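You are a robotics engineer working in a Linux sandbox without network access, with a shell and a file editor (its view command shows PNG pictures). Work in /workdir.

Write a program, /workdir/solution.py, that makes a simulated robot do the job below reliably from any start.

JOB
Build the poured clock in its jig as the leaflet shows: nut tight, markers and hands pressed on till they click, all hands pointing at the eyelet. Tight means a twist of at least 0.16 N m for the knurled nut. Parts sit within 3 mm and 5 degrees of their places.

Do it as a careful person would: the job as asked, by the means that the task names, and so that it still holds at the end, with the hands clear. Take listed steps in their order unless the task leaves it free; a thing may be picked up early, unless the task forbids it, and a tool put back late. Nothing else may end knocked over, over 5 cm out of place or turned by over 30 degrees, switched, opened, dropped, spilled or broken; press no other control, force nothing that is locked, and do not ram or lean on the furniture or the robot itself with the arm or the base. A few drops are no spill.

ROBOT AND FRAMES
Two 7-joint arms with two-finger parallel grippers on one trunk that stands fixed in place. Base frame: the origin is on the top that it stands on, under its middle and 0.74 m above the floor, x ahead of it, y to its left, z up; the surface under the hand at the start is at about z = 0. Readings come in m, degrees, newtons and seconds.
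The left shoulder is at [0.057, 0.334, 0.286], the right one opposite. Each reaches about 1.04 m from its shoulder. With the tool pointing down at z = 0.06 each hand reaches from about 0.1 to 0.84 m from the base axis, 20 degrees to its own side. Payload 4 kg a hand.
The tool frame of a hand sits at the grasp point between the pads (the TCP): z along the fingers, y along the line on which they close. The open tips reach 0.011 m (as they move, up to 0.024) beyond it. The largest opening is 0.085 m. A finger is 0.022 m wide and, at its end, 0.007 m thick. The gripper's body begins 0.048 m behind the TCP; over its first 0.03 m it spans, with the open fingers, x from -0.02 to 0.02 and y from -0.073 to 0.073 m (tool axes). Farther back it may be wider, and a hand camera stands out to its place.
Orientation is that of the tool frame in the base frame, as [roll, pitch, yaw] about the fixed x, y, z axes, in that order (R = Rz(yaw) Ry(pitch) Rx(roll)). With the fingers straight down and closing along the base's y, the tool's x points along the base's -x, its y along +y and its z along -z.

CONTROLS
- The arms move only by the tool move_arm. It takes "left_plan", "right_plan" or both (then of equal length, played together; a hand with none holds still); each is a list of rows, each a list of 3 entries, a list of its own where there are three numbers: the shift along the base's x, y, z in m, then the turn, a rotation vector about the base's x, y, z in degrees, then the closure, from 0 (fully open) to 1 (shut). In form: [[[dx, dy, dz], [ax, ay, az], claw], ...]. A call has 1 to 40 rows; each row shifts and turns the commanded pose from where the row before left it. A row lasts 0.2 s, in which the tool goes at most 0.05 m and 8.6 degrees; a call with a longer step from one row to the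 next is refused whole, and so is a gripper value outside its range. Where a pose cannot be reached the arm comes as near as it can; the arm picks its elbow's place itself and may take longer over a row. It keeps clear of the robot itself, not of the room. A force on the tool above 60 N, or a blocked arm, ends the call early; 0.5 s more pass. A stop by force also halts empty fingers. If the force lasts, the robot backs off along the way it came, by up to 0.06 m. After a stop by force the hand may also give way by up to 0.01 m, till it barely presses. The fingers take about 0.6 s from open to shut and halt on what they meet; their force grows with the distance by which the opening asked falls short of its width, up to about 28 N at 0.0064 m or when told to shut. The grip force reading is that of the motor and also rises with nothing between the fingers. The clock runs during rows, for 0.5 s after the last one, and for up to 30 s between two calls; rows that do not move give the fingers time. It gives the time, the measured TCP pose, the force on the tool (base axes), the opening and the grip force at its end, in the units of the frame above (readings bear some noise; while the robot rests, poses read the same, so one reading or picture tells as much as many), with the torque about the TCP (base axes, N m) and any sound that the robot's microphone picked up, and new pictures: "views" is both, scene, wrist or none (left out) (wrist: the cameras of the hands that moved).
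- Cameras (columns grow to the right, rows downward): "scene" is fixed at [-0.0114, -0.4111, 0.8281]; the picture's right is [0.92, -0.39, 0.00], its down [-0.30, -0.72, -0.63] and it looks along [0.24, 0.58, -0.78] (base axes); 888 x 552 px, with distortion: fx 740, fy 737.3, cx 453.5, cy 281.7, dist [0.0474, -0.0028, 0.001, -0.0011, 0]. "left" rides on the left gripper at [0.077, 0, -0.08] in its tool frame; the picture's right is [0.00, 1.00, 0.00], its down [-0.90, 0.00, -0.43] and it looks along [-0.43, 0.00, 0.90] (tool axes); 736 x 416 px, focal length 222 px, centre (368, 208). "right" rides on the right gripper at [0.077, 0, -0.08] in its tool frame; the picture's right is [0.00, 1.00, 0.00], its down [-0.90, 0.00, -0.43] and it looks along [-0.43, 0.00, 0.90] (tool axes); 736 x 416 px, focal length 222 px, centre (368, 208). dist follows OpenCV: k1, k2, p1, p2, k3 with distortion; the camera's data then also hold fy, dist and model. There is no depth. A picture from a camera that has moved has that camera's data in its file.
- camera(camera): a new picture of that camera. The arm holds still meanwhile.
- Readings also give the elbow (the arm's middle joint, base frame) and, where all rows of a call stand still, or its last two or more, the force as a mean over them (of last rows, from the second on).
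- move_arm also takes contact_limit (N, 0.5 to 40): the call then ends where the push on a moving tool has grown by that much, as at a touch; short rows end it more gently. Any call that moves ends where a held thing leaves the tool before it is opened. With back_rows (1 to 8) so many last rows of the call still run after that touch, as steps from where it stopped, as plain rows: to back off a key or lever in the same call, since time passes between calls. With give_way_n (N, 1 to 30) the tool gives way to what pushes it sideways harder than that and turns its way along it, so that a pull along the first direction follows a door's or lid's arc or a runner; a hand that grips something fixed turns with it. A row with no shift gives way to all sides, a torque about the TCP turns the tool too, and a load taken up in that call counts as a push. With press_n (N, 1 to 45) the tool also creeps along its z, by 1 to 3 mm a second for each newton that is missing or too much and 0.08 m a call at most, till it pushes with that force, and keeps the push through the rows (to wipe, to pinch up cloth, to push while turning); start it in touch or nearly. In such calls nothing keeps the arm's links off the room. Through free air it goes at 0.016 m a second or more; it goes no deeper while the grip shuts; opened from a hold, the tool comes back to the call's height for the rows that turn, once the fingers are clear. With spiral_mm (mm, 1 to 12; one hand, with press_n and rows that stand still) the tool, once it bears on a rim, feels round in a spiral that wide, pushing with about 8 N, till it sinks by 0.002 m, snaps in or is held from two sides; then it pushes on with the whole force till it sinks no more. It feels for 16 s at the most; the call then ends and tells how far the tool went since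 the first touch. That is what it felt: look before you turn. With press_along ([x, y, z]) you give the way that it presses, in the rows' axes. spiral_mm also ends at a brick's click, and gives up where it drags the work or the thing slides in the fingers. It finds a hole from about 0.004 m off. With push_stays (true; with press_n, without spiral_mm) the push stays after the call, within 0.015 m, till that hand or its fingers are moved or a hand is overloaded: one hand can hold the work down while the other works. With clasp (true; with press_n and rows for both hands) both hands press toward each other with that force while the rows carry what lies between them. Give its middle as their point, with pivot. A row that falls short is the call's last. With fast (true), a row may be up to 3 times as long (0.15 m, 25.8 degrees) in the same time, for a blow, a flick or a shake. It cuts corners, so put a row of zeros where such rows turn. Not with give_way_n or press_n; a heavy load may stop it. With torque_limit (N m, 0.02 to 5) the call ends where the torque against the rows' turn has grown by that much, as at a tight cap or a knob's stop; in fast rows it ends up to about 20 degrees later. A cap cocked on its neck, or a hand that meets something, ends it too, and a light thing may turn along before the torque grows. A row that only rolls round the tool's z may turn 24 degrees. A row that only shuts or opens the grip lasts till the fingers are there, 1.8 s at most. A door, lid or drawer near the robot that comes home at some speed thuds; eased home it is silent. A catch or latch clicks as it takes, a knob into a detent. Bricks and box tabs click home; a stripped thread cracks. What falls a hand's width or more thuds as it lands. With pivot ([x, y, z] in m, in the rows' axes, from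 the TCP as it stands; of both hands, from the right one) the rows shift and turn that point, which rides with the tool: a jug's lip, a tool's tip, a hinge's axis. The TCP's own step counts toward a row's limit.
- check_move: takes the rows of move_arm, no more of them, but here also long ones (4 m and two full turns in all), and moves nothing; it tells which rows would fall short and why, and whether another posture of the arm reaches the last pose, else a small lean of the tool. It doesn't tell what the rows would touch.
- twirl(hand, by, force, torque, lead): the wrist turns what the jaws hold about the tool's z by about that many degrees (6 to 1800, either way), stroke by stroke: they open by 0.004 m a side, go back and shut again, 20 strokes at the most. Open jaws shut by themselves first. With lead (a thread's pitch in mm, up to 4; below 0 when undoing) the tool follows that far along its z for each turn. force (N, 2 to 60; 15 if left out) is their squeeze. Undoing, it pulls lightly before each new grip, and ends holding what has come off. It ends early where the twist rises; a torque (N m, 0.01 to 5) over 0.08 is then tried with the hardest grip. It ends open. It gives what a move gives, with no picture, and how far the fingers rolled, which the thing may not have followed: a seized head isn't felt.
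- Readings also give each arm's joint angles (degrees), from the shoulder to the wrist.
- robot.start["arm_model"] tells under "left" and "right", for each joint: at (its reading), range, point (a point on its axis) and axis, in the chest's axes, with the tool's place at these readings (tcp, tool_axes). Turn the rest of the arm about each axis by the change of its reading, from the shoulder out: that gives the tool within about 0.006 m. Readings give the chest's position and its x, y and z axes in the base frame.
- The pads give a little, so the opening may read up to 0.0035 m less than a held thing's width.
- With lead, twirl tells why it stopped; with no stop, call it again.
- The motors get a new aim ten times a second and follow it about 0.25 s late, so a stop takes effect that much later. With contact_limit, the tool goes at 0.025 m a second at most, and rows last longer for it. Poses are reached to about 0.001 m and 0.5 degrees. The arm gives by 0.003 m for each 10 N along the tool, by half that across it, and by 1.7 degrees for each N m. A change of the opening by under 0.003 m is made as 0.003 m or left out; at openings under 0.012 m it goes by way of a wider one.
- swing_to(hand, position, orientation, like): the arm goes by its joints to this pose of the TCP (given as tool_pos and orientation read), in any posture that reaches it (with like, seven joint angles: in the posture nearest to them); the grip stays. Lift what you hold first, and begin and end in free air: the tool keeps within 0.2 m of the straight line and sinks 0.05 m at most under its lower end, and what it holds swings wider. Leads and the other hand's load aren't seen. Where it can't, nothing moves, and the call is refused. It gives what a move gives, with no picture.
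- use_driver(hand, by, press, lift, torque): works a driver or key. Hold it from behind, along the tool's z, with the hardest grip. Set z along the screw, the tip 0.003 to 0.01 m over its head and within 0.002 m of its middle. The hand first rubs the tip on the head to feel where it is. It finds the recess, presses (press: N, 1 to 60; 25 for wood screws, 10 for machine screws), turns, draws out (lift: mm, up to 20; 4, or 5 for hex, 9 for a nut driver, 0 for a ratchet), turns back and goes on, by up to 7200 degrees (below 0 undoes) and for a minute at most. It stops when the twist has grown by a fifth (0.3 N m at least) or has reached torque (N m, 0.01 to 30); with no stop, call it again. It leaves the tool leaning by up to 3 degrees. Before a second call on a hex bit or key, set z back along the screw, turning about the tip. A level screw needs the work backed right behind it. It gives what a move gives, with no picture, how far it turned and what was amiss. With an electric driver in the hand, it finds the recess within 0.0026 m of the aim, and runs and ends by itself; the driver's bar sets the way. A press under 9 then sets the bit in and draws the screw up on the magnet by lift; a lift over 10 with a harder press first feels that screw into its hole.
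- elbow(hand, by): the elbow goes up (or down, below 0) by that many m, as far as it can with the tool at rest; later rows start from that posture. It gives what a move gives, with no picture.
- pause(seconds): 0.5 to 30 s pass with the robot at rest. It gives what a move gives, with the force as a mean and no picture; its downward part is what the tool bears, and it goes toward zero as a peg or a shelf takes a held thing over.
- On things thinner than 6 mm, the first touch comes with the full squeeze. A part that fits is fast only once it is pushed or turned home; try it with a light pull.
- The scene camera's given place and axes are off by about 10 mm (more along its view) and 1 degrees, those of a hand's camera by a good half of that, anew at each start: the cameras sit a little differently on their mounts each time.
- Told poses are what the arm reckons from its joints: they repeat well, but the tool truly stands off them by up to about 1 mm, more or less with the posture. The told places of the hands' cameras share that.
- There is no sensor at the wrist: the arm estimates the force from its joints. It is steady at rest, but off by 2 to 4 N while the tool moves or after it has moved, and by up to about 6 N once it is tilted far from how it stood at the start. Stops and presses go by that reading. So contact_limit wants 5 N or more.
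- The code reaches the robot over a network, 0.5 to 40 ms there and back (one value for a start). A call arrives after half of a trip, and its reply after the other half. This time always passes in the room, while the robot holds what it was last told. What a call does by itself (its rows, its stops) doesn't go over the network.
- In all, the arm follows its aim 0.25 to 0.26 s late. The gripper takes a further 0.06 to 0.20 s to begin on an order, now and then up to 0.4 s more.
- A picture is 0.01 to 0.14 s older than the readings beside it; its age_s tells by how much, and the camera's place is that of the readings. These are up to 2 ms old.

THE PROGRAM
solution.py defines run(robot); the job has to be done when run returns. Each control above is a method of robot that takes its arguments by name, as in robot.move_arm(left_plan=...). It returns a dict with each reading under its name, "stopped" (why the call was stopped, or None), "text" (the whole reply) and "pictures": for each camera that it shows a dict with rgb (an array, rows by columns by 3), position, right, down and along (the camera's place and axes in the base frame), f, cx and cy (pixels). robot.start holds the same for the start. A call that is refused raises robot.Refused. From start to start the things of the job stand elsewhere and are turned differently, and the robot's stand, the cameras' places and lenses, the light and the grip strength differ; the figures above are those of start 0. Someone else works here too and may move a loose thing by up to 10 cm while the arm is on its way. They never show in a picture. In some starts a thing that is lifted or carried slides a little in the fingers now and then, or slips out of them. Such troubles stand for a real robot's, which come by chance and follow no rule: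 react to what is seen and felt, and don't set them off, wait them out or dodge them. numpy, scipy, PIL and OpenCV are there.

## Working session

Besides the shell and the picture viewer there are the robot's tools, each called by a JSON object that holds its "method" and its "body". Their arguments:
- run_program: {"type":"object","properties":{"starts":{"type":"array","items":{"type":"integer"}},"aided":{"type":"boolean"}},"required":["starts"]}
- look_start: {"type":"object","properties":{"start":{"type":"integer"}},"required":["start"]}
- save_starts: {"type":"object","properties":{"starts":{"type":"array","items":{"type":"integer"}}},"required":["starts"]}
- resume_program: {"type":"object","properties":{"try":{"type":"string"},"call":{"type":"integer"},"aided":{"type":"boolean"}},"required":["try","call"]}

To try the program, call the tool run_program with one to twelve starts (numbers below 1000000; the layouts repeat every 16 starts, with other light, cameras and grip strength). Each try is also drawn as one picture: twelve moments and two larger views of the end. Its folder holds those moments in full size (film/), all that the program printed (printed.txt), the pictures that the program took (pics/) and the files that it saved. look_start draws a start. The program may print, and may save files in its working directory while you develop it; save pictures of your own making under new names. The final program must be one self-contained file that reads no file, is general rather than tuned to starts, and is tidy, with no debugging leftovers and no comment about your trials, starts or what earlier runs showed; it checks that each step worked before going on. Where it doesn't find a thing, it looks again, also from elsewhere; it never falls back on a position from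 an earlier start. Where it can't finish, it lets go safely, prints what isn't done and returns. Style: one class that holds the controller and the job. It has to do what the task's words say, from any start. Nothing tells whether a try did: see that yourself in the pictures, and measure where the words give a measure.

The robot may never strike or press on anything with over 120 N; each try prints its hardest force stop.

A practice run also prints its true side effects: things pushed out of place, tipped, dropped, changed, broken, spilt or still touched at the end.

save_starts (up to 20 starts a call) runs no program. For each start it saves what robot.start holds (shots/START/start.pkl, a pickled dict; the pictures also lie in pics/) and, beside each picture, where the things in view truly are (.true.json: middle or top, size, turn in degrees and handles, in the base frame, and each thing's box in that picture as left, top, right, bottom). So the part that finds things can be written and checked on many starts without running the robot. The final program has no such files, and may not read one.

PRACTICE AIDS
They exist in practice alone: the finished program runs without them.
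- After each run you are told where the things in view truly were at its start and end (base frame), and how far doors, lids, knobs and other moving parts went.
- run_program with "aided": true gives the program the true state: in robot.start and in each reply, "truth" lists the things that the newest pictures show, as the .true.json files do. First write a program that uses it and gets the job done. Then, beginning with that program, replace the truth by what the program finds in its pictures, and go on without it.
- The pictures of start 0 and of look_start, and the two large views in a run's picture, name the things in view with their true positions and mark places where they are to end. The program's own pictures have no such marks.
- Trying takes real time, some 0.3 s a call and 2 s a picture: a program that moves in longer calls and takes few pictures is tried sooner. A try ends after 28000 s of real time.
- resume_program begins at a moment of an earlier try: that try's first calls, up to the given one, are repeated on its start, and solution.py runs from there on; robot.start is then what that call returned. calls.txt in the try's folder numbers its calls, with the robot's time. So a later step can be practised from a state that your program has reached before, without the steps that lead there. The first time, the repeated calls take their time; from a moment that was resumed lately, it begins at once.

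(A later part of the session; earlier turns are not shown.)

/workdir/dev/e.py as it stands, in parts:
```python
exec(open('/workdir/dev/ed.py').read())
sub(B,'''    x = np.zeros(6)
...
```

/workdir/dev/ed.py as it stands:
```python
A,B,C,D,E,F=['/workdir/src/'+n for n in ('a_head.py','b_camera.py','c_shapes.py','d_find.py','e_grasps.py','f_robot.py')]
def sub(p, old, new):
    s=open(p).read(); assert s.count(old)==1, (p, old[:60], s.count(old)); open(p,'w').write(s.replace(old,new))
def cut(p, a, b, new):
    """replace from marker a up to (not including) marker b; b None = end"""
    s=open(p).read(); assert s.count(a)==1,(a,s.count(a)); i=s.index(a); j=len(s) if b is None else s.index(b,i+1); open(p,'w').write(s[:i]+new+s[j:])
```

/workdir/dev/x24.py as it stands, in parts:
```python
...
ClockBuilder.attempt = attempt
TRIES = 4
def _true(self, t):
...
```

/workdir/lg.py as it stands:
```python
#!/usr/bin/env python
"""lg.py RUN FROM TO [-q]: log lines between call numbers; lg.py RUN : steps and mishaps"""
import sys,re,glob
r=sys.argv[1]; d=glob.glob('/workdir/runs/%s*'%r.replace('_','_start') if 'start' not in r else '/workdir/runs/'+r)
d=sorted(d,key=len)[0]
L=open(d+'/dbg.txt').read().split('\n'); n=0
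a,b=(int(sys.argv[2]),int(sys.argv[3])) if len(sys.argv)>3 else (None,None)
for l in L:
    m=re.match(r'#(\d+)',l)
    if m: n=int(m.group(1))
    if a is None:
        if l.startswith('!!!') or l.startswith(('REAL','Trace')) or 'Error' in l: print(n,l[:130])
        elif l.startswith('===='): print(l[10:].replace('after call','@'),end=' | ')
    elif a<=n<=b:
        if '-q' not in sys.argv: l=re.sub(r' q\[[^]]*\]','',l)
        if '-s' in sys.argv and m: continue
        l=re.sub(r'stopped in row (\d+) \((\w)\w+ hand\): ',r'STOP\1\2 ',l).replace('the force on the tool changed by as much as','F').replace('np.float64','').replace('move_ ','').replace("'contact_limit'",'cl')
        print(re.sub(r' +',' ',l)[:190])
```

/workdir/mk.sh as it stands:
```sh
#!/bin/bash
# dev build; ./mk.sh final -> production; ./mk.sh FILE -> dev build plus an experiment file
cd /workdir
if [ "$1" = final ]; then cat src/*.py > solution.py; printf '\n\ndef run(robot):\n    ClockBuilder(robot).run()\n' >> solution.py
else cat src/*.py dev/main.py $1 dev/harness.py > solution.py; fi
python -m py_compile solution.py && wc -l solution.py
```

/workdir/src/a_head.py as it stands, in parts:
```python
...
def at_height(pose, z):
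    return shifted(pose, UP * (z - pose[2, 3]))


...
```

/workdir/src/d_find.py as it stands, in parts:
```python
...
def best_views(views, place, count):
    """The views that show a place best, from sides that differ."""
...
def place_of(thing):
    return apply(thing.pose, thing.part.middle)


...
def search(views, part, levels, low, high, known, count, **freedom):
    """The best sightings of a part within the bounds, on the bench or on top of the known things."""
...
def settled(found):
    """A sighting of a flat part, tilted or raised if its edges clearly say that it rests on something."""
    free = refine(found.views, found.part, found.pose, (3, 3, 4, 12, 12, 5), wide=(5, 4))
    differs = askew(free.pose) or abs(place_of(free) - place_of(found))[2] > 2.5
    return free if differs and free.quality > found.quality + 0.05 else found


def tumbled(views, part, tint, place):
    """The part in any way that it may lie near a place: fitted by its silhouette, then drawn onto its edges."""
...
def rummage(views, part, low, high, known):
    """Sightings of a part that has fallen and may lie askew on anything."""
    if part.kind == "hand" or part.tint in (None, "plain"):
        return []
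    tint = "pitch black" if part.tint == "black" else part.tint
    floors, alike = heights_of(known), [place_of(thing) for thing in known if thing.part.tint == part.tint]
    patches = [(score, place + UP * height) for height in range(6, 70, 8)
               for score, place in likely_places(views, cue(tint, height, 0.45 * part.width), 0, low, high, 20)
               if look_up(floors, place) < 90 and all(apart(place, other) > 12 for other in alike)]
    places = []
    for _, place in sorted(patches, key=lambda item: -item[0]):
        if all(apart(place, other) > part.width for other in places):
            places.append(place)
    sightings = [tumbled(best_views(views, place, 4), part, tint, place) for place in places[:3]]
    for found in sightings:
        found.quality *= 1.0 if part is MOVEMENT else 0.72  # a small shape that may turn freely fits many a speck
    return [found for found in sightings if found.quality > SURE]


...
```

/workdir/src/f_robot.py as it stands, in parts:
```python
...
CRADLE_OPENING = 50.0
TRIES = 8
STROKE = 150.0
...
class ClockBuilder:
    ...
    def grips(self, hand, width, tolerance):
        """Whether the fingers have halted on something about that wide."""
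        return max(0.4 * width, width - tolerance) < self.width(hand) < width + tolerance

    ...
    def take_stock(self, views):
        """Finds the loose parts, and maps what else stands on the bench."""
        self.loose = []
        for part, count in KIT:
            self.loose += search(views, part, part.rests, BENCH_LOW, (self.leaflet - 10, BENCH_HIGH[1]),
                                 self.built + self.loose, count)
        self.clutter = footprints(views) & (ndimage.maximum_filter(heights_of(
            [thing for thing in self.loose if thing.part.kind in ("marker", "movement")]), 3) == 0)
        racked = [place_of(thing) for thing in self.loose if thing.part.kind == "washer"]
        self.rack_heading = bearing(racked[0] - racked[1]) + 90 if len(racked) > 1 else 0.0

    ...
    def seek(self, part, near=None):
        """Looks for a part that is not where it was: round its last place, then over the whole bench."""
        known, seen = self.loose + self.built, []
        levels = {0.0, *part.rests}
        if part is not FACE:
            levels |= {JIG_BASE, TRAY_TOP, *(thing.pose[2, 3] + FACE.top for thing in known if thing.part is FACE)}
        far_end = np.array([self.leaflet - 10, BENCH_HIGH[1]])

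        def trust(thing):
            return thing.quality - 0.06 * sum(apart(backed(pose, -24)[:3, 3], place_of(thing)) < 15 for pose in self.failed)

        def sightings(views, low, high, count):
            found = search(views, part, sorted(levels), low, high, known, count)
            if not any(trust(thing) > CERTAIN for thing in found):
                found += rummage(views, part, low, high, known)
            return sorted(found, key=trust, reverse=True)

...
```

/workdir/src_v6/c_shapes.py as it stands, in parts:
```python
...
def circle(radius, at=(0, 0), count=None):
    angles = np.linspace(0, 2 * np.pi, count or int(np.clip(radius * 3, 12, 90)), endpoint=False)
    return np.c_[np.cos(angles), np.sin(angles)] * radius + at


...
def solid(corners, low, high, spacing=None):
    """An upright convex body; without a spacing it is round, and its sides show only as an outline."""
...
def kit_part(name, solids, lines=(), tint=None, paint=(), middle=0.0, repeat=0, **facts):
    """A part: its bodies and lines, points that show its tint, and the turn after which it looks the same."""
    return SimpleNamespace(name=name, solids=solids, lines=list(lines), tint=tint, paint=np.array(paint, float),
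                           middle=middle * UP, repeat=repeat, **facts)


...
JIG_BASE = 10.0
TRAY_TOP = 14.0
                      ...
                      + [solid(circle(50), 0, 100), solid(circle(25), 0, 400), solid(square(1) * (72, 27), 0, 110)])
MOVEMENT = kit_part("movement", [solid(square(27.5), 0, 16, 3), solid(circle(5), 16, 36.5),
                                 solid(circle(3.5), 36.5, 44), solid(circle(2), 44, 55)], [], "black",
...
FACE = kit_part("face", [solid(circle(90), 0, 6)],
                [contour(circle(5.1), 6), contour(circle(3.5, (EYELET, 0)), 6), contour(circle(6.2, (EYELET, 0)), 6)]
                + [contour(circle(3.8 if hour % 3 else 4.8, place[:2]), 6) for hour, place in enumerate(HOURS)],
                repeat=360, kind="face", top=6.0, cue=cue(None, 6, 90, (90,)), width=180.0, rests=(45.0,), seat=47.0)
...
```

View /workdir/v/a.png

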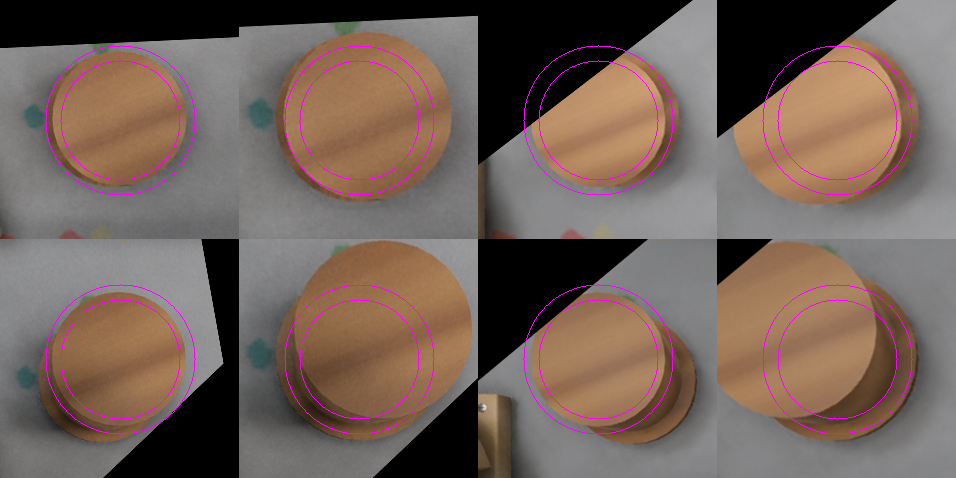

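```bash
cd /workdir && ./lg.py 041_79; ./lg.py 041_78
```

```text
0 finding the kit @ 0 t=0 | 1 clearing round the jig @ 95 t=118 | 2 movement @ 95 t=118 | 3 rubber washer @ 116 t=189 | 128 !!! Trying again: the rubber washer left the fingers.
4 face @ 161 t=244 | 5 steel washer @ 183 t=274 | 199 !!! Trying again: the steel washer left the fingers.
222 !!! Trying again: the steel washer left the fingers.
6 marker 12 @ 252 t=365 | 264 !!! Trying again: the large marker left the fingers.
302 !!! Trying again: the large marker left the fingers.
7 marker 1 @ 331 t=502 | 343 !!! Trying again: the small marker left the fingers.
376 !!! Trying again: the fingers did not get down beside the small marker.
389 !!! Trying again: the small marker left the fingers.
476 !!! Trying again: need at least one array to concatenate.
8 hour hand @ 504 t=782 | 516 !!! Trying again: the hour hand left the fingers.
540 !!! Trying again: the hour hand left the fingers.
9 minute hand @ 569 t=873 | 580 !!! Trying again: the minute hand left the fingers.
605 !!! Trying again: the minute hand left the fingers.
10 second hand @ 634 t=959 | 646 !!! Trying again: the second hand left the fingers.
671 !!! Trying again: the second hand left the fingers.
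758 !!! Trying again: a second hand was not found.
820 !!! Trying again: a second hand was not found.
996 !!! FAILED STEP the second hand does not click
997 !!! The clock is built.
999 REAL 1926 s, cpu 217 s, 238 pics, 281 MB
0 finding the kit @ 0 t=0 | 1 clearing round the jig @ 99 t=125 | 2 movement @ 112 t=175 | 3 rubber washer @ 131 t=198 | 143 !!! Trying again: the rubber washer left the fingers.
4 face @ 176 t=260 | 5 steel washer @ 197 t=288 | 210 !!! Trying again: the steel washer left the fingers.
235 !!! Trying again: the steel washer left the fingers.
6 marker 12 @ 266 t=378 | 280 !!! Trying again: the large marker left the fingers.
305 !!! Trying again: the large marker left the fingers.
7 marker 1 @ 334 t=494 | 346 !!! Trying again: the small marker left the fingers.
371 !!! Trying again: the small marker left the fingers.
406 !!! Trying again: the fingers missed the small marker.
414 !!! Trying again: the fingers missed the small marker.
437 !!! FAILED STEP the small marker left the fingers
8 hour hand @ 438 t=630 | 450 !!! Trying again: the hour hand left the fingers.
475 !!! Trying again: the hour hand left the fingers.
9 minute hand @ 504 t=703 | 516 !!! Trying again: the minute hand left the fingers.
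540 !!! Trying again: the minute hand left the fingers.
10 second hand @ 577 t=790 | 588 !!! Trying again: the second hand left the fingers.
606 !!! Trying again: the fingers did not get down beside the second hand.
612 !!! Trying again: the fingers did not get down beside the second hand.
618 !!! Trying again: the fingers did not get down beside the second hand.
624 !!! FAILED STEP the fingers did not get down beside the second hand
625 !!! The clock is built.
627 REAL 1437 s, cpu 149 s, 122 pics, 270 MB
```

```bash
cd /workdir && ./lg.py 041_79 385 480 -s | cut -c1-170 | grep -v "over right \[\|over left \[" | head -40; echo; ./lg.py 041_78 385 438 | cut -c1-170 | grep -v "cam "
```

```text
 * DROP jig small marker [375.8 47.7 33.8]
!!! Trying again: the small marker left the fingers.
 * seek small marker [259.8 59.1 60.8] ax[-0.4 0.6 0.7] yaw120.2 q0.40 
 * over left move [259.8 59.1 81.1] h-240 lean0 cost4.8
 * confirm small marker [259.8 59.1 60.8] ax[-0.4 0.6 0.7] yaw120.2 q0.40 -> None 
 * tumbled [182.3 64.1 54. ] -> small marker [183.7 64.6 53.1] ax[-0.8 0.2 0.5] yaw170.7 q0.38 fit 0.38
 * tumbled [287.3 68.6 54. ] -> small marker [285.7 71.3 52.6] ax[-0.2 -0.8 0.5] yaw-101.1 q0.25 fit 0.25
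 * tumbled [287.3 131.6 54. ] -> small marker [288.6 130. 50.1] ax[ 0.9 -0.4 0.4] yaw-26.5 q0.27 fit 0.27
 * tumbled [ 370.5 -309.5 14. ] -> small marker [ 371.7 -306.6 13.8] ax[0. 0.5 0.9] yaw-90.5 q0.37 fit 0.37
 * tumbled [ 262.5 -306.5 14. ] -> small marker [ 262.8 -306.2 13.5] ax[ 1. 0.2 -0.1] yaw-167.5 q0.39 fit 0.39
!!! Trying again: need at least one array to concatenate.
 * over right pass [338.4 -66.4 26.2] h-80 lean0 cost1.0
 * confirm small marker [341.2 -83. 6. ] ax[ 0.2 -1. 0. ] yaw-116.1 q0.70 -> (array([ 0.2, 0.2, -0. ]), (0.73)) 

#386 t566 l [397.2 34.1 103.8] [ 180 0 -150] w20.4 F[-0.3 -1. 0.2] 
 * over left pass [397.5 33.8 44. ] h30 lean0 cost0.1
 * confirm small marker [397.5 33.8 15. ] ax[-0. 0. -1.] yaw-179.9 q0.58 -> None 
#389 t567 l [396.7 34.3 140.3] [-180 0 -161] w85.2 F[ 0.4 -0.5 0.5] 
 * over left [397.5 33.8 140. ] h19 lean0 cost0.1
#392 t570 l [396.7 34. 139.9] [180 0 -81] w85.2 F[-2.2 -3.2 -0.8] 
 * over left [397.5 33.8 140. ] h-261 lean0 cost0.2
#395 t572 l [396.6 33.9 140.6] [180 0 -2] w85.2 F[-0.2 0.4 -0.3] 
 * over left [397.5 33.8 140. ] h-181 lean0 cost0.5
#398 t575 l [396.5 33.9 139.9] [-180 0 79] w85.2 F[-1.8 -1. 0.6] 
 * over left [397.5 33.8 140. ] h-101 lean0 cost0.5
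 * seek small marker [302.1 13.6 59. ] ax[-1. 0.3 -0. ] yaw26.7 q0.43 
#401 t583 l [317.3 8. 138.6] [-180 0 -18] w20.0 F[ 0.8 -1.4 0.2] 
 * over left pass [318. 8.4 79.2] h-198 lean0 cost0.3
 * confirm small marker [302.1 13.6 59. ] ax[-1. 0.3 -0. ] yaw26.7 q0.43 -> (array([-0.5, 0. , 0. ]), (0.44)) 
#403 t585 l [316.1 8.1 101.1] [180 0 -19] w20.0 F[-0.1 -0.9 0.3] {cl: 10} 
#404 t587 l [316.6 7.9 78.4] [180 0 -19] w20.0 F[-0.9 -2. 1.3] {cl: 6} 
#405 t588 l [316.6 7.9 78.6] [180 0 -19] w12.4 F[-0.6 -1.6 1.7] 
#406 t589 l [316.6 7.9 78.5] [180 0 -19] w20.4 F[-0.7 -1.7 1.3] 
!!! Trying again: the fingers missed the small marker.
#407 t590 l [316.5 8. 128.7] [180 0 -19] w20.4 F[-1.2 -1.2 -0.3] 
#409 t591 l [316.8 8.3 139.7] [180 0 -19] w20.4 F[ 0.9 -0.8 0.2] 
 * over left pass [317.4 8.1 79.2] h-199 lean0 cost4.0
 * confirm small marker [301.6 13.7 59. ] ax[-0.9 0.3 -0. ] yaw-8.9 q0.43 -> (array([-0.4, -0.4, 0. ]), (0.44)) 
#411 t594 l [315. 8.2 101.2] [-180 0 -20] w20.4 F[ 0. -1.4 -0.2] {cl: 10} 
#412 t596 l [315.7 8.1 79.1] [-180 0 -20] w20.4 F[-0.3 -0.2 0.4] {cl: 6} 
#413 t597 l [315.7 7.6 79.3] [-180 0 -20] w12.4 F[-0.6 -0.3 0.4] 
#414 t598 l [315.8 7.6 79.3] [-180 0 -20] w20.8 F[-0.5 -0.1 0.2] 
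!!! Trying again: the fingers missed the small marker.
#415 t599 l [315.9 8. 130. ] [-180 0 -20] w20.8 F[ 0.1 -0.9 -1. ] 
#417 t602 l [302.3 12.5 138.9] [ 180 0 -110] w23.6 F[ 1. -1.7 -1.1] 
 * over left move [303.5 12.4 79.2] h70 lean0 cost4.3
 * confirm small marker [301.2 13.2 59. ] ax[-0.9 0.3 -0. ] yaw-16.5 q0.43 -> (array([-0.1, 0.1, 0. ]), (0.59)) 
#419 t605 l [302. 13. 101.2] [ 180 0 -110] w23.6 F[ 1. -0.4 0.1] {cl: 10} 
#420 t606 l [302.4 12.1 79.1] [ 180 0 -110] w23.6 F[-0.4 -0.7 1.9] {cl: 6} 
#421 t607 l [302.4 12.5 79.2] [ 180 0 -110] w15.6 F[-0.9 -1.1 1.9] 
#422 t608 l [302.6 12.6 94.5] [ 180 0 -110] w15.6 F[ 0.1 -0.7 0.9] 
 * picked small marker move w15.6 force 32.9
#424 t611 l [321.6 98.4 51.2] [ 180 0 -110] w15.6 F[ 0.2 -0.8 0.6] 
 * over left [322.2 98.4 26. ] h70 lean0 cost-3.5
#425 t612 l [320.8 98.9 34.1] [ 180 0 -110] w15.6 F[-0.8 -0.5 1.1] 
#426 t613 l [321.4 98.6 26.9] [ 180 0 -110] w15.6 F[-0.6 -1.7 1.9] {cl: 5} ['STOP6l F was asked; the commanded pose now li']
#427 t614 l [321.4 98.6 26.8] [ 180 0 -110] w25.2 F[-0.3 -1.4 1.4] 
#428 t616 l [322. 98.8 87.2] [ 180 0 -110] w25.2 F[-0.2 -1.2 -0.6] 
#430 t620 l [334.2 93.9 86. ] [180 0 -20] w20.0 F[-0.3 -0.6 0.5] 
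 * over left pass [335.8 94.2 26.2] h-200 lean0 cost0.6
 * confirm small marker [320. 100. 6.] ax[-0.9 0.3 -0. ] yaw-21.1 q0.00 -> (array([ 3.4, -1.5, 0. ]), (0.6)) 
#432 t622 l [338.5 92.5 47.9] [180 0 -21] w20.0 F[0.1 1.1 1.4] {cl: 10} 
#433 t624 l [339. 92.2 26. ] [180 0 -21] w20.0 F[ 0.8 -3.4 -0.1] {cl: 6} 
#434 t625 l [339. 92.2 26. ] [180 0 -21] w4.8 F[ 0.7 -3.4 -0.1] 
#435 t626 l [338.6 92.5 41.5] [180 0 -21] w4.8 F[ 0.2 -0.6 1.3] 
 * picked small marker pass w4.8 force 30.3
#437 t628 l [378. 101.1 47.9] [180 0 50] w0.0 F[ 0.4 -1.4 -0.6] ['STOP11l the held thing left the tool; the commanded pose is now the measured one']
!!! FAILED STEP the small marker left the fingers
#438 t630 l [377.9 100.9 98.2] [180 0 50] w0.0 F[-0.3 -1.1 -0.6] 
==== step 8 hour hand after call 438 t=630
```

```bash
cd /workdir && python - <<'E'
exec(open('dev/ed.py').read())
sub(D,'''    sightings = [tumbled(best_views(views, place, 4), part, tint, place) for place in places[:3]]
''','''    sightings = [tumbled(near, part, tint, place) for place in places[:3] for near in [best_views(views, place, 4)] if near]
''')
sub(F,'''            found = search(views, part, sorted(levels), low, high, known, count)
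            if not any(''','''            found = search(views, part, sorted(levels), low, high, known, count) if views else []
            if views and not any(''')
sub(F,"levels |= {JIG_BASE, TRAY_TOP, *(thing","levels |= {JIG_BASE, TRAY_TOP, *FACE.rests,\n                       *(thing")
sub(C,'''MOVEMENT = kit_part(''','''FACE_STAND = kit_part("stand", [solid(circle(55), 0, 8), solid(circle(45), 8, 45)])
MOVEMENT = kit_part(''')
sub(F,'''        racked = [place_of(thing)''','''        self.built += [SimpleNamespace(part=FACE_STAND, pose=at_height(thing.pose, 0))
                       for thing in self.loose if thing.part is FACE]
        racked = [place_of(thing)''')
sub(F,"TRIES = 8","TRIES = 10")
E
cat > dev/hd25.py <<'E'
SEED = 1
import os as _os
_k = int(_os.getcwd().split('start')[-1]) % 3
_kinds = [['here', 'table'], ['table', 'jig'], ['jig', 'here']]
DROPS = {n: list(_kinds[(_k + i) % 3]) for i, n in enumerate(('steel washer', 'hour hand', 'minute hand', 'second hand'))}
DROPS['rubber washer'] = [['table'], ['here'], ['here']][_k]
STEPS = (0, 1, 2, 3, 4, 5, 6, 7, 8, 12, 20, 21, 22)
E
sed -i 's/^TRIES = 4/TRIES = 7/' dev/x24.py; cat dev/hd25.py dev/x24.py > dev/x25.py; ./mk.sh dev/x25.py
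```

```text
1786 solution.py
```

{"method": "run_program", "body": {"starts": [82,83,84,85,86,87,88,89,90,91], "aided": true}}

```text
start 82: the program ran to its end; ended at 1503 s after 1188 calls; force stops 0; side effects: none; picture: runs/043_start82/film.png
truly, at the start (base frame, m): clock movement middle [0.474, 0.228, 0.027], turned 110.0 degrees; poured clock face middle [0.278, 0.18, 0.048], turned -108.0 degrees; rubber washer middle [0.447, -0.118, 0.018], turned -67.0 degrees; steel washer middle [0.468, -0.166, 0.017], turned -67.0 degrees; large hour marker middle [0.176, -0.075, 0.008], turned 35.0 degrees; small hour marker middle [0.309, -0.101, 0.008], turned -50.0 degrees; small hour marker middle [0.317, -0.182, 0.016], turned -12.0 degrees; small hour marker middle [0.373, -0.104, 0.008], turned -59.0 degrees; small hour marker middle [0.161, -0.119, 0.008], turned 95.0 degrees; large hour marker middle [0.28, -0.219, 0.016], turned -90.0 degrees; small hour marker middle [0.374, -0.198, 0.008], turned 5.0 degrees; small hour marker middle [0.28, -0.143, 0.016], turned -90.0 degrees; large hour marker middle [0.362, -0.152, 0.008], turned -85.0 degrees; small hour marker middle [0.242, -0.219, 0.016], turned -90.0 degrees; small hour marker middle [0.28, -0.257, 0.016], turned -90.0 degrees; knurled nut middle [0.488, -0.214, 0.02], turned -67.0 degrees
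truly, at the end (base frame, m): 
Trying again: the rubber washer left the fingers.
Trying again: the steel washer left the fingers.
Trying again: the steel washer left the fingers.
Trying again: the hour hand left the fingers.
Trying again: the fingers missed the hour hand.
Trying again: the fingers missed the hour hand.
Trying again: the fingers missed the hour hand.
Trying again: the fingers did not get down beside the hour hand.
Trying again: the hour hand left the fingers.
Trying again: the minute hand left the fingers.
Trying again: the fingers did not get down beside the minute hand.
Trying again: the fingers missed the minute hand.
Trying again: the fingers missed the minute hand.
Trying again: the fingers did not get down beside the minute hand.
Trying again: the fingers did not get down beside the minute hand.
FAILED STEP the fingers did not get down beside the minute hand
Trying again: the fingers did not get down beside the second hand.
Trying again: the fingers did not get down beside the second hand.
Trying again: the fingers did not get down beside the second hand.
Trying again: the fingers did not get down beside the second hand.
Trying again: the fingers did not get down beside the second hand.
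Trying again: the fingers did not get down beside the second hand.
FAILED STEP the fingers did not get down beside the second hand
The clock is built.

start 83: the program ran to its end; ended at 2197 s after 1842 calls; force stops 0; side effects: none; picture: runs/043_start83/film.png
truly, at the start (base frame, m): clock movement middle [0.445, 0.237, 0.027], turned -35.0 degrees; poured clock face middle [0.232, 0.176, 0.048], turned -63.0 degrees; rubber washer middle [0.468, -0.167, 0.018], turned -88.0 degrees; steel washer middle [0.469, -0.219, 0.017], turned -88.0 degrees; large hour marker middle [0.161, -0.116, 0.008], turned 178.0 degrees; small hour marker middle [0.28, -0.231, 0.016], turned -90.0 degrees; small hour marker middle [0.473, -0.098, 0.008], turned 170.0 degrees; large hour marker middle [0.133, -0.296, 0.008], turned 93.0 degrees; small hour marker middle [0.375, -0.195, 0.008], turned -123.0 degrees; small hour marker middle [0.162, -0.156, 0.008], turned -151.0 degrees; large hour marker middle [0.28, -0.269, 0.016], turned -90.0 degrees; small hour marker middle [0.277, -0.365, 0.006], turned 180.0 degrees; large hour marker middle [0.318, -0.231, 0.016], turned -90.0 degrees; small hour marker middle [0.242, -0.269, 0.016], turned -90.0 degrees; small hour marker middle [0.367, -0.277, 0.008], turned 87.0 degrees; knurled nut middle [0.471, -0.271, 0.02], turned -88.0 degrees
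truly, at the end (base frame, m): poured clock face middle [0.315, -0.049, 0.05], turned -91.0 degrees; steel washer middle [0.315, -0.049, 0.054], turned -91.0 degrees; large hour marker middle [0.389, -0.05, 0.055], turned 157.0 degrees; small hour marker middle [0.28, -0.231, 0.016], turned -90.0 degrees; small hour marker middle [0.473, -0.098, 0.008], turned 170.0 degrees; large hour marker middle [0.133, -0.296, 0.008], turned 93.0 degrees; small hour marker middle [0.379, -0.087, 0.055], turned -104.0 degrees; small hour marker middle [0.162, -0.156, 0.008], turned -151.0 degrees; large hour marker middle [0.28, -0.269, 0.016], turned -90.0 degrees; small hour marker middle [0.277, -0.365, 0.006], turned 180.0 degrees; large hour marker middle [0.318, -0.231, 0.016], turned -90.0 degrees; small hour marker middle [0.242, -0.269, 0.016], turned -90.0 degrees; small hour marker middle [0.367, -0.277, 0.008], turned 87.0 degrees; knurled nut middle [0.315, -0.05, 0.058], turned -105.0 degrees; hour hand middle [0.336, -0.05, 0.068], turned -90.0 degrees; minute hand middle [0.344, -0.05, 0.074], turned -91.0 degrees
Trying again: the rubber washer left the fingers.
Trying again: the steel washer left the fingers.
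Trying again: the steel washer left the fingers.
Trying again: the steel washer left the fingers.
Trying again: the fingers did not get down beside the steel washer.
Trying again: the fingers did not get down beside the steel washer.
Trying again: a steel washer is not where it was seen.
FAILED STEP the fingers missed the steel washer
Trying again: the hour hand left the fingers.
Trying again: the hour hand left the fingers.
Trying again: the minute hand left the fingers.
Trying again: the minute hand left the fingers.
Trying again: the second hand left the fingers.
Trying again: the second hand left the fingers.
The clock is built.

start 84: the program ran to its end; ended at 875 s after 669 calls; force stops 0; side effects: none; picture: runs/043_start84/film.png
truly, at the start (base frame, m): clock movement middle [0.362, 0.389, 0.027], turned -57.0 degrees; poured clock face middle [0.33, 0.231, 0.048], turned -84.0 degrees; rubber washer middle [0.475, -0.075, 0.018], turned -94.0 degrees; steel washer middle [0.471, -0.127, 0.017], turned -94.0 degrees; large hour marker middle [0.149, 0.032, 0.008], turned 49.0 degrees; small hour marker middle [0.323, -0.168, 0.016], turned -91.0 degrees; large hour marker middle [0.285, -0.205, 0.016], turned -10.0 degrees; small hour marker middle [0.325, -0.092, 0.016], turned -91.0 degrees; small hour marker middle [0.085, -0.049, 0.008], turned 19.0 degrees; large hour marker middle [0.135, -0.098, 0.008], turned 171.0 degrees; small hour marker middle [0.323, -0.206, 0.016], turned -91.0 degrees; small hour marker middle [0.283, -0.042, 0.008], turned -109.0 degrees; large hour marker middle [0.324, -0.13, 0.016], turned -91.0 degrees; small hour marker middle [0.182, -0.054, 0.008], turned 60.0 degrees; small hour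 marker middle [0.182, -0.165, 0.008], turned -128.0 degrees; knurled nut middle [0.468, -0.179, 0.02], turned -94.0 degrees
truly, at the end (base frame, m): clock movement middle [0.314, 0.05, 0.055], turned 0.0 degrees; poured clock face middle [0.315, 0.049, 0.05], turned -89.0 degrees; steel washer middle [0.314, 0.049, 0.054], turned -85.0 degrees; large hour marker middle [0.389, 0.05, 0.055], turned 29.0 degrees; small hour marker middle [0.088, 0.009, 0.008], turned -97.0 degrees; small hour marker middle [0.323, -0.168, 0.016], turned -91.0 degrees; large hour marker middle [0.285, -0.205, 0.016], turned -10.0 degrees; small hour marker middle [0.379, 0.013, 0.055], turned -90.0 degrees; small hour marker middle [0.085, -0.049, 0.008], turned 19.0 degrees; large hour marker middle [0.135, -0.098, 0.008], turned 171.0 degrees; small hour marker middle [0.323, -0.206, 0.016], turned -91.0 degrees; small hour marker middle [0.401, -0.08, 0.008], turned -109.0 degrees; large hour marker middle [0.324, -0.13, 0.016], turned -91.0 degrees; small hour marker middle [0.182, -0.054, 0.008], turned 60.0 degrees; small hour marker middle [0.182, -0.165, 0.008], turned -128.0 degrees; knurled nut middle [0.314, 0.05, 0.058], turned -117.0 degrees
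Trying again: the rubber washer left the fingers.
Trying again: the steel washer left the fingers.
Trying again: the steel washer left the fingers.
Trying again: the steel washer left the fingers.
Trying again: the hour hand left the fingers.
Trying again: the hour hand left the fingers.
Trying again: the minute hand left the fingers.
Trying again: the minute hand left the fingers.
Trying again: the second hand left the fingers.
Trying again: the fingers did not get down beside the second hand.
Trying again: the fingers did not get down beside the second hand.
Trying again: the fingers did not get down beside the second hand.
Trying again: the fingers did not get down beside the second hand.
Trying again: the fingers did not get down beside the second hand.
FAILED STEP the fingers did not get down beside the second hand
The clock is built.

start 85: the program ran to its end; ended at 1669 s after 1304 calls; force stops 0; side effects: none; picture: runs/043_start85/film.png
truly, at the start (base frame, m): clock movement middle [0.44, 0.138, 0.027], turned -103.0 degrees; poured clock face middle [0.197, 0.152, 0.048], turned -65.0 degrees; rubber washer middle [0.415, -0.185, 0.018], turned -75.0 degrees; steel washer middle [0.428, -0.235, 0.017], turned -75.0 degrees; large hour marker middle [0.242, -0.193, 0.016], turned -90.0 degrees; small hour marker middle [0.322, -0.143, 0.008], turned 12.0 degrees; small hour marker middle [0.318, -0.269, 0.016], turned -90.0 degrees; large hour marker middle [0.242, -0.307, 0.016], turned -90.0 degrees; small hour marker middle [0.275, -0.156, 0.008], turned 78.0 degrees; small hour marker middle [0.184, -0.037, 0.008], turned -37.0 degrees; large hour marker middle [0.355, -0.163, 0.008], turned 116.0 degrees; small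 hour marker middle [0.384, -0.299, 0.006], turned -93.0 degrees; small hour marker middle [0.127, -0.064, 0.008], turned -27.0 degrees; large hour marker middle [0.318, -0.231, 0.016], turned -90.0 degrees; small hour marker middle [0.242, -0.269, 0.016], turned -90.0 degrees; small hour marker middle [0.28, -0.307, 0.016], turned -90.0 degrees
truly, at the end (base frame, m): clock movement middle [0.315, -0.05, 0.055], turned -91.0 degrees; poured clock face middle [0.315, -0.05, 0.05], turned -91.0 degrees; steel washer middle [0.315, -0.05, 0.054], turned -129.0 degrees; large hour marker middle [0.242, -0.193, 0.016], turned -90.0 degrees; small hour marker middle [0.341, 0.101, 0.008], turned 12.0 degrees; small hour marker middle [0.318, -0.269, 0.016], turned -90.0 degrees; large hour marker middle [0.242, -0.307, 0.016], turned -90.0 degrees; small hour marker middle [0.14, 0.0, 0.008], turned 138.0 degrees; small hour marker middle [0.379, -0.087, 0.055], turned -57.0 degrees; large hour marker middle [0.389, -0.051, 0.055], turned 154.0 degrees; small hour marker middle [0.384, -0.299, 0.006], turned -93.0 degrees; small hour marker middle [0.127, -0.064, 0.008], turned -27.0 degrees; large hour marker middle [0.318, -0.231, 0.016], turned -90.0 degrees; small hour marker middle [0.242, -0.269, 0.016], turned -90.0 degrees; small hour marker middle [0.28, -0.307, 0.016], turned -90.0 degrees; knurled nut middle [0.315, -0.05, 0.058], turned -95.0 degrees
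Trying again: the rubber washer left the fingers.
Trying again: the fingers did not get down beside the rubber washer.
Trying again: the fingers did not get down beside the rubber washer.
Trying again: the fingers did not get down beside the rubber washer.
Trying again: the steel washer left the fingers.
Trying again: the steel washer left the fingers.
Trying again: the fingers missed the steel washer.
Trying again: the steel washer does not go on.
Trying again: a steel washer was not found.
Trying again: a steel washer was not found.
FAILED STEP a steel washer was not found
Trying again: the hour hand left the fingers.
Trying again: the hour hand left the fingers.
Trying again: the minute hand left the fingers.
Trying again: the minute hand left the fingers.
Trying again: the second hand left the fingers.
Trying again: the second hand left the fingers.
The clock is built.

start 86: the program ran to its end; ended at 1094 s after 821 calls; force stops 0; side effects: none; picture: runs/043_start86/film.png
truly, at the start (base frame, m): clock movement middle [0.486, 0.124, 0.027], turned 28.0 degrees; poured clock face middle [0.241, 0.031, 0.048], turned -54.0 degrees; rubber washer middle [0.39, -0.347, 0.018], turned -57.0 degrees; steel washer middle [0.418, -0.39, 0.017], turned -57.0 degrees; large hour marker middle [0.158, -0.258, 0.008], turned 138.0 degrees; small hour marker middle [0.195, -0.365, 0.008], turned -88.0 degrees; small hour marker middle [0.318, -0.419, 0.016], turned -90.0 degrees; large hour marker middle [0.149, -0.487, 0.008], turned 38.0 degrees; small hour marker middle [0.242, -0.293, 0.008], turned 129.0 degrees; small hour marker middle [0.132, -0.425, 0.008], turned 172.0 degrees; large hour marker middle [0.139, -0.337, 0.008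], turned -48.0 degrees; small hour marker middle [0.318, -0.457, 0.016], turned -90.0 degrees; small hour marker middle [0.198, -0.277, 0.008], turned 117.0 degrees; large hour marker middle [0.318, -0.381, 0.016], turned -90.0 degrees; small hour marker middle [0.242, -0.419, 0.016], turned -90.0 degrees; small hour marker middle [0.28, -0.457, 0.016], turned -90.0 degrees
truly, at the end (base frame, m): clock movement middle [0.315, -0.2, 0.055], turned 1.0 degrees; poured clock face middle [0.315, -0.2, 0.05], turned -90.0 degrees; steel washer middle [0.315, -0.2, 0.054], turned -167.0 degrees; large hour marker middle [0.389, -0.2, 0.055], turned 163.0 degrees; small hour marker middle [0.195, -0.365, 0.008], turned -88.0 degrees; small hour marker middle [0.318, -0.419, 0.016], turned -90.0 degrees; large hour marker middle [0.149, -0.487, 0.008], turned 38.0 degrees; small hour marker middle [0.379, -0.237, 0.055], turned 129.0 degrees; small hour marker middle [0.132, -0.425, 0.008], turned 172.0 degrees; large hour marker middle [0.139, -0.337, 0.008], turned -48.0 degrees; small hour marker middle [0.318, -0.457, 0.016], turned -90.0 degrees; small hour marker middle [0.198, -0.277, 0.008], turned 117.0 degrees; large hour marker middle [0.318, -0.381, 0.016], turned -90.0 degrees; small hour marker middle [0.242, -0.419, 0.016], turned -90.0 degrees; small hour marker middle [0.28, -0.457, 0.016], turned -90.0 degrees; knurled nut middle [0.315, -0.2, 0.058], turned -76.0 degrees
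Trying again: the rubber washer left the fingers.
Trying again: the steel washer left the fingers.
Trying again: the fingers missed the steel washer.
Trying again: the steel washer left the fingers.
Trying again: the steel washer left the fingers.
Trying again: the steel washer left the fingers.
Trying again: the steel washer left the fingers.
Trying again: the hour hand left the fingers.
Trying again: the hour hand left the fingers.
Trying again: a place is out of reach.
Trying again: the minute hand left the fingers.
Trying again: the fingers did not get down beside the minute hand.
Trying again: the fingers did not get down beside the minute hand.
Trying again: the fingers did not get down beside the minute hand.
Trying again: the fingers did not get down beside the minute hand.
FAILED STEP the fingers did not get down beside the minute hand
Trying again: the second hand left the fingers.
Trying again: the second hand left the fingers.
The clock is built.

start 87: the program ran to its end; ended at 1133 s after 842 calls; force stops 0; side effects: none; picture: runs/043_start87/film.png
truly, at the start (base frame, m): clock movement middle [0.505, 0.306, 0.027], turned -66.0 degrees; poured clock face middle [0.245, 0.224, 0.048], turned -86.0 degrees; rubber washer middle [0.454, -0.163, 0.018], turned -88.0 degrees; steel washer middle [0.456, -0.215, 0.017], turned -88.0 degrees; large hour marker middle [0.211, -0.131, 0.008], turned -90.0 degrees; small hour marker middle [0.164, -0.074, 0.008], turned -75.0 degrees; small hour marker middle [0.318, -0.219, 0.016], turned -90.0 degrees; large hour marker middle [0.242, -0.257, 0.016], turned -90.0 degrees; small hour marker middle [0.379, -0.093, 0.008], turned -173.0 degrees; small hour marker middle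 [0.242, -0.181, 0.016], turned -90.0 degrees; large hour marker middle [0.28, -0.219, 0.016], turned -90.0 degrees; small hour marker middle [0.318, -0.257, 0.016], turned -90.0 degrees; small hour marker middle [0.306, -0.095, 0.008], turned 7.0 degrees; large hour marker middle [0.35, -0.161, 0.008], turned 87.0 degrees; small hour marker middle [0.242, -0.219, 0.016], turned -90.0 degrees; small hour marker middle [0.104, -0.174, 0.008], turned -56.0 degrees
truly, at the end (base frame, m): poured clock face middle [0.315, 0.001, 0.05], turned -90.0 degrees; steel washer middle [0.315, 0.0, 0.054], turned 83.0 degrees; large hour marker middle [0.389, 0.001, 0.055], turned -23.0 degrees; small hour marker middle [0.164, -0.074, 0.008], turned -75.0 degrees; small hour marker middle [0.318, -0.219, 0.016], turned -90.0 degrees; large hour marker middle [0.242, -0.257, 0.016], turned -90.0 degrees; small hour marker middle [0.379, -0.036, 0.055], turned -173.0 degrees; small hour marker middle [0.242, -0.181, 0.016], turned -90.0 degrees; large hour marker middle [0.28, -0.219, 0.016], turned -90.0 degrees; small hour marker middle [0.318, -0.257, 0.016], turned -90.0 degrees; small hour marker middle [0.161, 0.0, 0.008], turned 7.0 degrees; large hour marker middle [0.378, -0.18, 0.008], turned 90.0 degrees; small hour marker middle [0.242, -0.219, 0.016], turned -90.0 degrees; small hour marker middle [0.104, -0.174, 0.008], turned -56.0 degrees; knurled nut middle [0.315, 0.001, 0.058], turned -120.0 degrees; hour hand middle [0.336, 0.001, 0.068], turned -89.0 degrees
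Trying again: the rubber washer left the fingers.
Trying again: the steel washer left the fingers.
Trying again: the steel washer left the fingers.
Trying again: the fingers missed the small marker.
Trying again: the hour hand left the fingers.
Trying again: the hour hand left the fingers.
Trying again: the fingers did not get down beside the hour hand.
Trying again: the minute hand left the fingers.
Trying again: the minute hand left the fingers.
Trying again: the second hand left the fingers.
Trying again: the fingers did not get down beside the second hand.
Trying again: the fingers did not get down beside the second hand.
Trying again: the fingers did not get down beside the second hand.
Trying again: the fingers did not get down beside the second hand.
Trying again: the fingers did not get down beside the second hand.
FAILED STEP the fingers did not get down beside the second hand
The clock is built.

start 88: the program ran to its end; ended at 1027 s after 743 calls; force stops 0; side effects: none; picture: runs/043_start88/film.png
truly, at the start (base frame, m): clock movement middle [0.489, 0.139, 0.027], turned 41.0 degrees; poured clock face middle [0.301, 0.261, 0.048], turned -119.0 degrees; rubber washer middle [0.443, -0.119, 0.018], turned -70.0 degrees; steel washer middle [0.461, -0.168, 0.017], turned -70.0 degrees; large hour marker middle [0.074, -0.09, 0.008], turned 80.0 degrees; small hour marker middle [0.12, -0.071, 0.008], turned -82.0 degrees; small hour marker middle [0.323, -0.203, 0.016], turned -87.0 degrees; large hour marker middle [0.156, -0.332, 0.008], turned 148.0 degrees; small hour marker middle [0.32, -0.127, 0.016], turned -87.0 degrees; small hour marker middle [0.282, -0.166, 0.016], turned -93.0 degrees; small hour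 marker middle [0.375, -0.265, 0.008], turned -64.0 degrees; small hour marker middle [0.17, -0.074, 0.008], turned 70.0 degrees; large hour marker middle [0.368, -0.162, 0.008], turned 146.0 degrees; small hour marker middle [0.243, -0.305, 0.007], turned 156.0 degrees; small hour marker middle [0.063, -0.145, 0.008], turned -167.0 degrees; knurled nut middle [0.479, -0.217, 0.02], turned -70.0 degrees
truly, at the end (base frame, m): clock movement middle [0.316, 0.0, 0.055], turned 0.0 degrees; poured clock face middle [0.315, -0.001, 0.05], turned -89.0 degrees; steel washer middle [0.315, 0.0, 0.054], turned -52.0 degrees; large hour marker middle [0.074, -0.09, 0.008], turned 80.0 degrees; small hour marker middle [0.12, -0.071, 0.008], turned -82.0 degrees; small hour marker middle [0.323, -0.203, 0.016], turned -87.0 degrees; large hour marker middle [0.156, -0.332, 0.008], turned 148.0 degrees; small hour marker middle [0.38, -0.037, 0.055], turned -86.0 degrees; small hour marker middle [0.282, -0.166, 0.016], turned -93.0 degrees; large hour marker middle [0.106, -0.169, 0.008], turned 142.0 degrees; small hour marker middle [0.375, -0.265, 0.008], turned -64.0 degrees; small hour marker middle [0.17, -0.074, 0.008], turned 70.0 degrees; large hour marker middle [0.389, 0.0, 0.055], turned -116.0 degrees; small hour marker middle [0.243, -0.305, 0.007], turned 156.0 degrees; small hour marker middle [0.063, -0.145, 0.008], turned -167.0 degrees; knurled nut middle [0.316, 0.0, 0.06], turned -13.0 degrees
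Trying again: the rubber washer left the fingers.
Trying again: the fingers did not get down beside the rubber washer.
Trying again: the steel washer left the fingers.
Trying again: the steel washer left the fingers.
Trying again: the steel washer left the fingers.
Trying again: the hour hand left the fingers.
Trying again: the fingers did not get down beside the hour hand.
Trying again: the fingers did not get down beside the hour hand.
Trying again: the fingers did not get down beside the hour hand.
Trying again: the fingers did not get down beside the hour hand.
Trying again: the fingers did not get down beside the hour hand.
FAILED STEP the fingers did not get down beside the hour hand
Trying again: the minute hand left the fingers.
Trying again: the minute hand left the fingers.
Trying again: the second hand left the fingers.
Trying again: the fingers did not get down beside the second hand.
Trying again: the fingers did not get down beside the second hand.
Trying again: the fingers did not get down beside the second hand.
Trying again: the fingers did not get down beside the second hand.
Trying again: the fingers missed the second hand.
FAILED STEP the fingers did not get down beside the second hand
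The clock is built.

start 89: the program ran to its end; ended at 4664 s after 2801 calls; force stops 0; side effects: none; picture: runs/043_start89/film.png
truly, at the start (base frame, m): clock movement middle [0.444, 0.202, 0.027], turned -91.0 degrees; poured clock face middle [0.256, 0.246, 0.048], turned -121.0 degrees; rubber washer middle [0.429, -0.135, 0.018], turned -72.0 degrees; steel washer middle [0.444, -0.185, 0.017], turned -72.0 degrees; small hour marker middle [0.318, -0.219, 0.016], turned -90.0 degrees; large hour marker middle [0.249, -0.305, 0.008], turned -113.0 degrees; small hour marker middle [0.263, -0.103, 0.008], turned 162.0 degrees; small hour marker middle [0.201, -0.142, 0.008], turned 5.0 degrees; large hour marker middle [0.147, -0.189, 0.008], turned -40.0 degrees; small hour marker middle [0.318, -0.257, 0.016], turned -90.0 degrees; small hour marker middle [0.17, -0.112, 0.008], turned 74.0 degrees; large hour marker middle [0.318, -0.181, 0.016], turned -90.0 degrees; small hour marker middle [0.242, -0.219, 0.016], turned -90.0 degrees; small hour marker middle [0.31, -0.289, 0.008], turned 26.0 degrees; knurled nut middle [0.46, -0.234, 0.02], turned -72.0 degrees; hour hand middle [0.459, 0.079, 0.017], turned -86.0 degrees
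truly, at the end (base frame, m): clock movement middle [0.315, 0.0, 0.055], turned -90.0 degrees; poured clock face middle [0.315, -0.001, 0.05], turned -89.0 degrees; steel washer middle [0.273, 0.025, 0.054], turned -66.0 degrees; large hour marker middle [0.092, -0.025, 0.008], turned -101.0 degrees; small hour marker middle [0.127, -0.063, 0.008], turned -80.0 degrees; small hour marker middle [0.318, -0.219, 0.016], turned -90.0 degrees; large hour marker middle [0.249, -0.305, 0.008], turned -113.0 degrees; small hour marker middle [0.38, -0.037, 0.055], turned 173.0 degrees; small hour marker middle [0.201, -0.142, 0.008], turned 5.0 degrees; large hour marker middle [0.147, -0.189, 0.008], turned -40.0 degrees; small hour marker middle [0.318, -0.257, 0.016], turned -90.0 degrees; small hour marker middle [0.17, -0.112, 0.008], turned 74.0 degrees; large hour marker middle [0.389, 0.0, 0.055], turned -89.0 degrees; small hour marker middle [0.242, -0.219, 0.016], turned -90.0 degrees; small hour marker middle [0.31, -0.289, 0.008], turned 26.0 degrees; knurled nut middle [0.315, 0.0, 0.057], turned 62.0 degrees
Trying again: the rubber washer left the fingers.
Trying again: the steel washer left the fingers.
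Trying again: the left arm was stopped on its way.
Trying again: the steel washer left the fingers.
Trying again: the steel washer left the fingers.
Trying again: the steel washer left the fingers.
Trying again: the fingers missed the steel washer.
FAILED STEP the steel washer left the fingers
Trying again: the nut does not go on.
Trying again: the hour hand left the fingers.
Trying again: the fingers did not get down beside the hour hand.
Trying again: the fingers did not get down beside the hour hand.
Trying again: the fingers did not get down beside the hour hand.
Trying again: the fingers did not get down beside the hour hand.
Trying again: a hour hand is not where it was seen.
FAILED STEP the fingers did not get down beside the hour hand
Trying again: the fingers did not get down beside the minute hand.
Trying again: the fingers did not get down beside the minute hand.
Trying again: the fingers did not get down beside the minute hand.
Trying again: the fingers did not get down beside the minute hand.
Trying again: the fingers did not get down beside the minute hand.
Trying again: the fingers missed the minute hand.
FAILED STEP the fingers did not get down beside the minute hand
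Trying again: the second hand left the fingers.
Trying again: the second hand left the fingers.
Trying again: the second hand does not click.
Trying again: the fingers missed the second hand.
Trying again: a second hand was not found.
Trying again: a second hand was not found.
FAILED STEP a second hand was not found
The clock is built.

start 90: the program ran to its end; ended at 991 s after 733 calls; force stops 0; side effects: none; picture: runs/043_start90/film.png
truly, at the start (base frame, m): clock movement middle [0.427, 0.268, 0.027], turned -77.0 degrees; poured clock face middle [0.265, 0.149, 0.048], turned -81.0 degrees; rubber washer middle [0.468, -0.21, 0.018], turned -85.0 degrees; steel washer middle [0.472, -0.261, 0.017], turned -85.0 degrees; large hour marker middle [0.189, -0.035, 0.008], turned 173.0 degrees; small hour marker middle [0.407, -0.187, 0.008], turned 26.0 degrees; small hour marker middle [0.439, -0.147, 0.008], turned -94.0 degrees; small hour marker middle [0.242, -0.231, 0.016], turned -90.0 degrees; large hour marker middle [0.143, -0.161, 0.008], turned -8.0 degrees; small hour marker middle [0.411, -0.303, 0.008], turned -106.0 degrees; small hour marker middle [0.316, -0.144, 0.008], turned 64.0 degrees; large hour marker middle [0.318, -0.231, 0.016], turned -90.0 degrees; small hour marker middle [0.282, -0.368, 0.006], turned 0.0 degrees; knurled nut middle [0.476, -0.313, 0.02], turned -85.0 degrees; hour hand middle [0.461, 0.069, 0.017], turned -92.0 degrees; minute hand middle [0.468, 0.023, 0.017], turned -92.0 degrees
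truly, at the end (base frame, m): clock movement middle [0.315, -0.05, 0.055], turned -180.0 degrees; poured clock face middle [0.315, -0.05, 0.05], turned -90.0 degrees; steel washer middle [0.315, -0.05, 0.054], turned -87.0 degrees; large hour marker middle [0.389, -0.05, 0.055], turned 173.0 degrees; small hour marker middle [0.12, -0.066, 0.008], turned -121.0 degrees; small hour marker middle [0.407, -0.187, 0.008], turned 26.0 degrees; large hour marker middle [0.084, -0.208, 0.008], turned -130.0 degrees; small hour marker middle [0.439, -0.147, 0.008], turned -94.0 degrees; small hour marker middle [0.242, -0.231, 0.016], turned -90.0 degrees; large hour marker middle [0.143, -0.161, 0.008], turned -8.0 degrees; small hour marker middle [0.411, -0.303, 0.008], turned -106.0 degrees; small hour marker middle [0.379, -0.087, 0.055], turned 42.0 degrees; large hour marker middle [0.318, -0.231, 0.016], turned -90.0 degrees; small hour marker middle [0.078, -0.247, 0.008], turned 130.0 degrees; small hour marker middle [0.282, -0.368, 0.006], turned 0.0 degrees; knurled nut middle [0.315, -0.05, 0.058], turned -100.0 degrees
Trying again: the rubber washer left the fingers.
Trying again: the steel washer left the fingers.
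Trying again: the steel washer left the fingers.
Trying again: the hour hand left the fingers.
Trying again: the fingers did not get down beside the hour hand.
Trying again: the fingers did not get down beside the hour hand.
Trying again: the fingers did not get down beside the hour hand.
Trying again: the fingers did not get down beside the hour hand.
Trying again: the fingers did not get down beside the hour hand.
FAILED STEP the fingers did not get down beside the hour hand
Trying again: the minute hand left the fingers.
Trying again: the minute hand left the fingers.
Trying again: the second hand left the fingers.
Trying again: the second hand left the fingers.
The clock is built.

start 91: the program ran to its end; ended at 1700 s after 1297 calls; force stops 0; side effects: none; picture: runs/043_start91/film.png
truly, at the start (base frame, m): clock movement middle [0.442, 0.11, 0.027], turned -14.0 degrees; poured clock face middle [0.219, 0.14, 0.048], turned -67.0 degrees; rubber washer middle [0.412, -0.183, 0.018], turned -78.0 degrees; steel washer middle [0.423, -0.233, 0.017], turned -78.0 degrees; large hour marker middle [0.106, -0.035, 0.008], turned 104.0 degrees; small hour marker middle [0.178, -0.147, 0.008], turned -83.0 degrees; small hour marker middle [0.318, -0.269, 0.016], turned -90.0 degrees; large hour marker middle [0.137, -0.177, 0.008], turned 65.0 degrees; small hour marker middle [0.354, -0.163, 0.008], turned -128.0 degrees; small hour marker middle [0.26, -0.143, 0.008], turned 40.0 degrees; large hour marker middle [0.127, -0.256, 0.008], turned -7.0 degrees; small hour marker middle [0.318, -0.307, 0.016], turned -90.0 degrees; small hour marker middle [0.175, -0.113, 0.008], turned 144.0 degrees; large hour marker middle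 [0.318, -0.231, 0.016], turned -90.0 degrees; small hour marker middle [0.175, -0.243, 0.006], turned -115.0 degrees; small hour marker middle [0.28, -0.307, 0.016], turned -90.0 degrees
truly, at the end (base frame, m): clock movement middle [0.315, -0.05, 0.055], turned 0.0 degrees; poured clock face middle [0.315, -0.05, 0.05], turned -90.0 degrees; steel washer middle [0.336, 0.266, 0.001], turned -109.0 degrees; large hour marker middle [0.106, -0.035, 0.008], turned 104.0 degrees; small hour marker middle [0.178, -0.147, 0.008], turned -83.0 degrees; small hour marker middle [0.318, -0.269, 0.016], turned -90.0 degrees; large hour marker middle [0.137, -0.177, 0.008], turned 65.0 degrees; small hour marker middle [0.38, -0.087, 0.055], turned -127.0 degrees; small hour marker middle [0.161, 0.001, 0.008], turned 40.0 degrees; large hour marker middle [0.127, -0.256, 0.008], turned -7.0 degrees; small hour marker middle [0.318, -0.307, 0.016], turned -90.0 degrees; small hour marker middle [0.175, -0.113, 0.008], turned 144.0 degrees; large hour marker middle [0.389, -0.05, 0.055], turned -51.0 degrees; small hour marker middle [0.175, -0.243, 0.006], turned -115.0 degrees; small hour marker middle [0.28, -0.307, 0.016], turned -90.0 degrees; knurled nut middle [0.315, -0.05, 0.057], turned 65.0 degrees
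Trying again: the rubber washer left the fingers.
Trying again: the steel washer left the fingers.
Trying again: the steel washer left the fingers.
Trying again: the steel washer left the fingers.
Trying again: the steel washer left the fingers.
Trying again: the left arm was stopped on its way.
Trying again: the steel washer left the fingers.
FAILED STEP the steel washer left the fingers
Trying again: the hour hand left the fingers.
Trying again: the hour hand left the fingers.
Trying again: the fingers did not get down beside the hour hand.
Trying again: the fingers did not get down beside the hour hand.
Trying again: the fingers did not get down beside the hour hand.
Trying again: the fingers did not get down beside the hour hand.
FAILED STEP the fingers did not get down beside the hour hand
Trying again: the minute hand left the fingers.
Trying again: the fingers did not get down beside the minute hand.
Trying again: the fingers did not get down beside the minute hand.
Trying again: the minute hand left the fingers.
Trying again: the second hand left the fingers.
Trying again: the second hand left the fingers.
Trying again: the second hand does not click.
Trying again: the second hand does not click.
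Trying again: the second hand does not go on.
Trying again: the second hand does not go on.
FAILED STEP the second hand does not go on
The clock is built.
```

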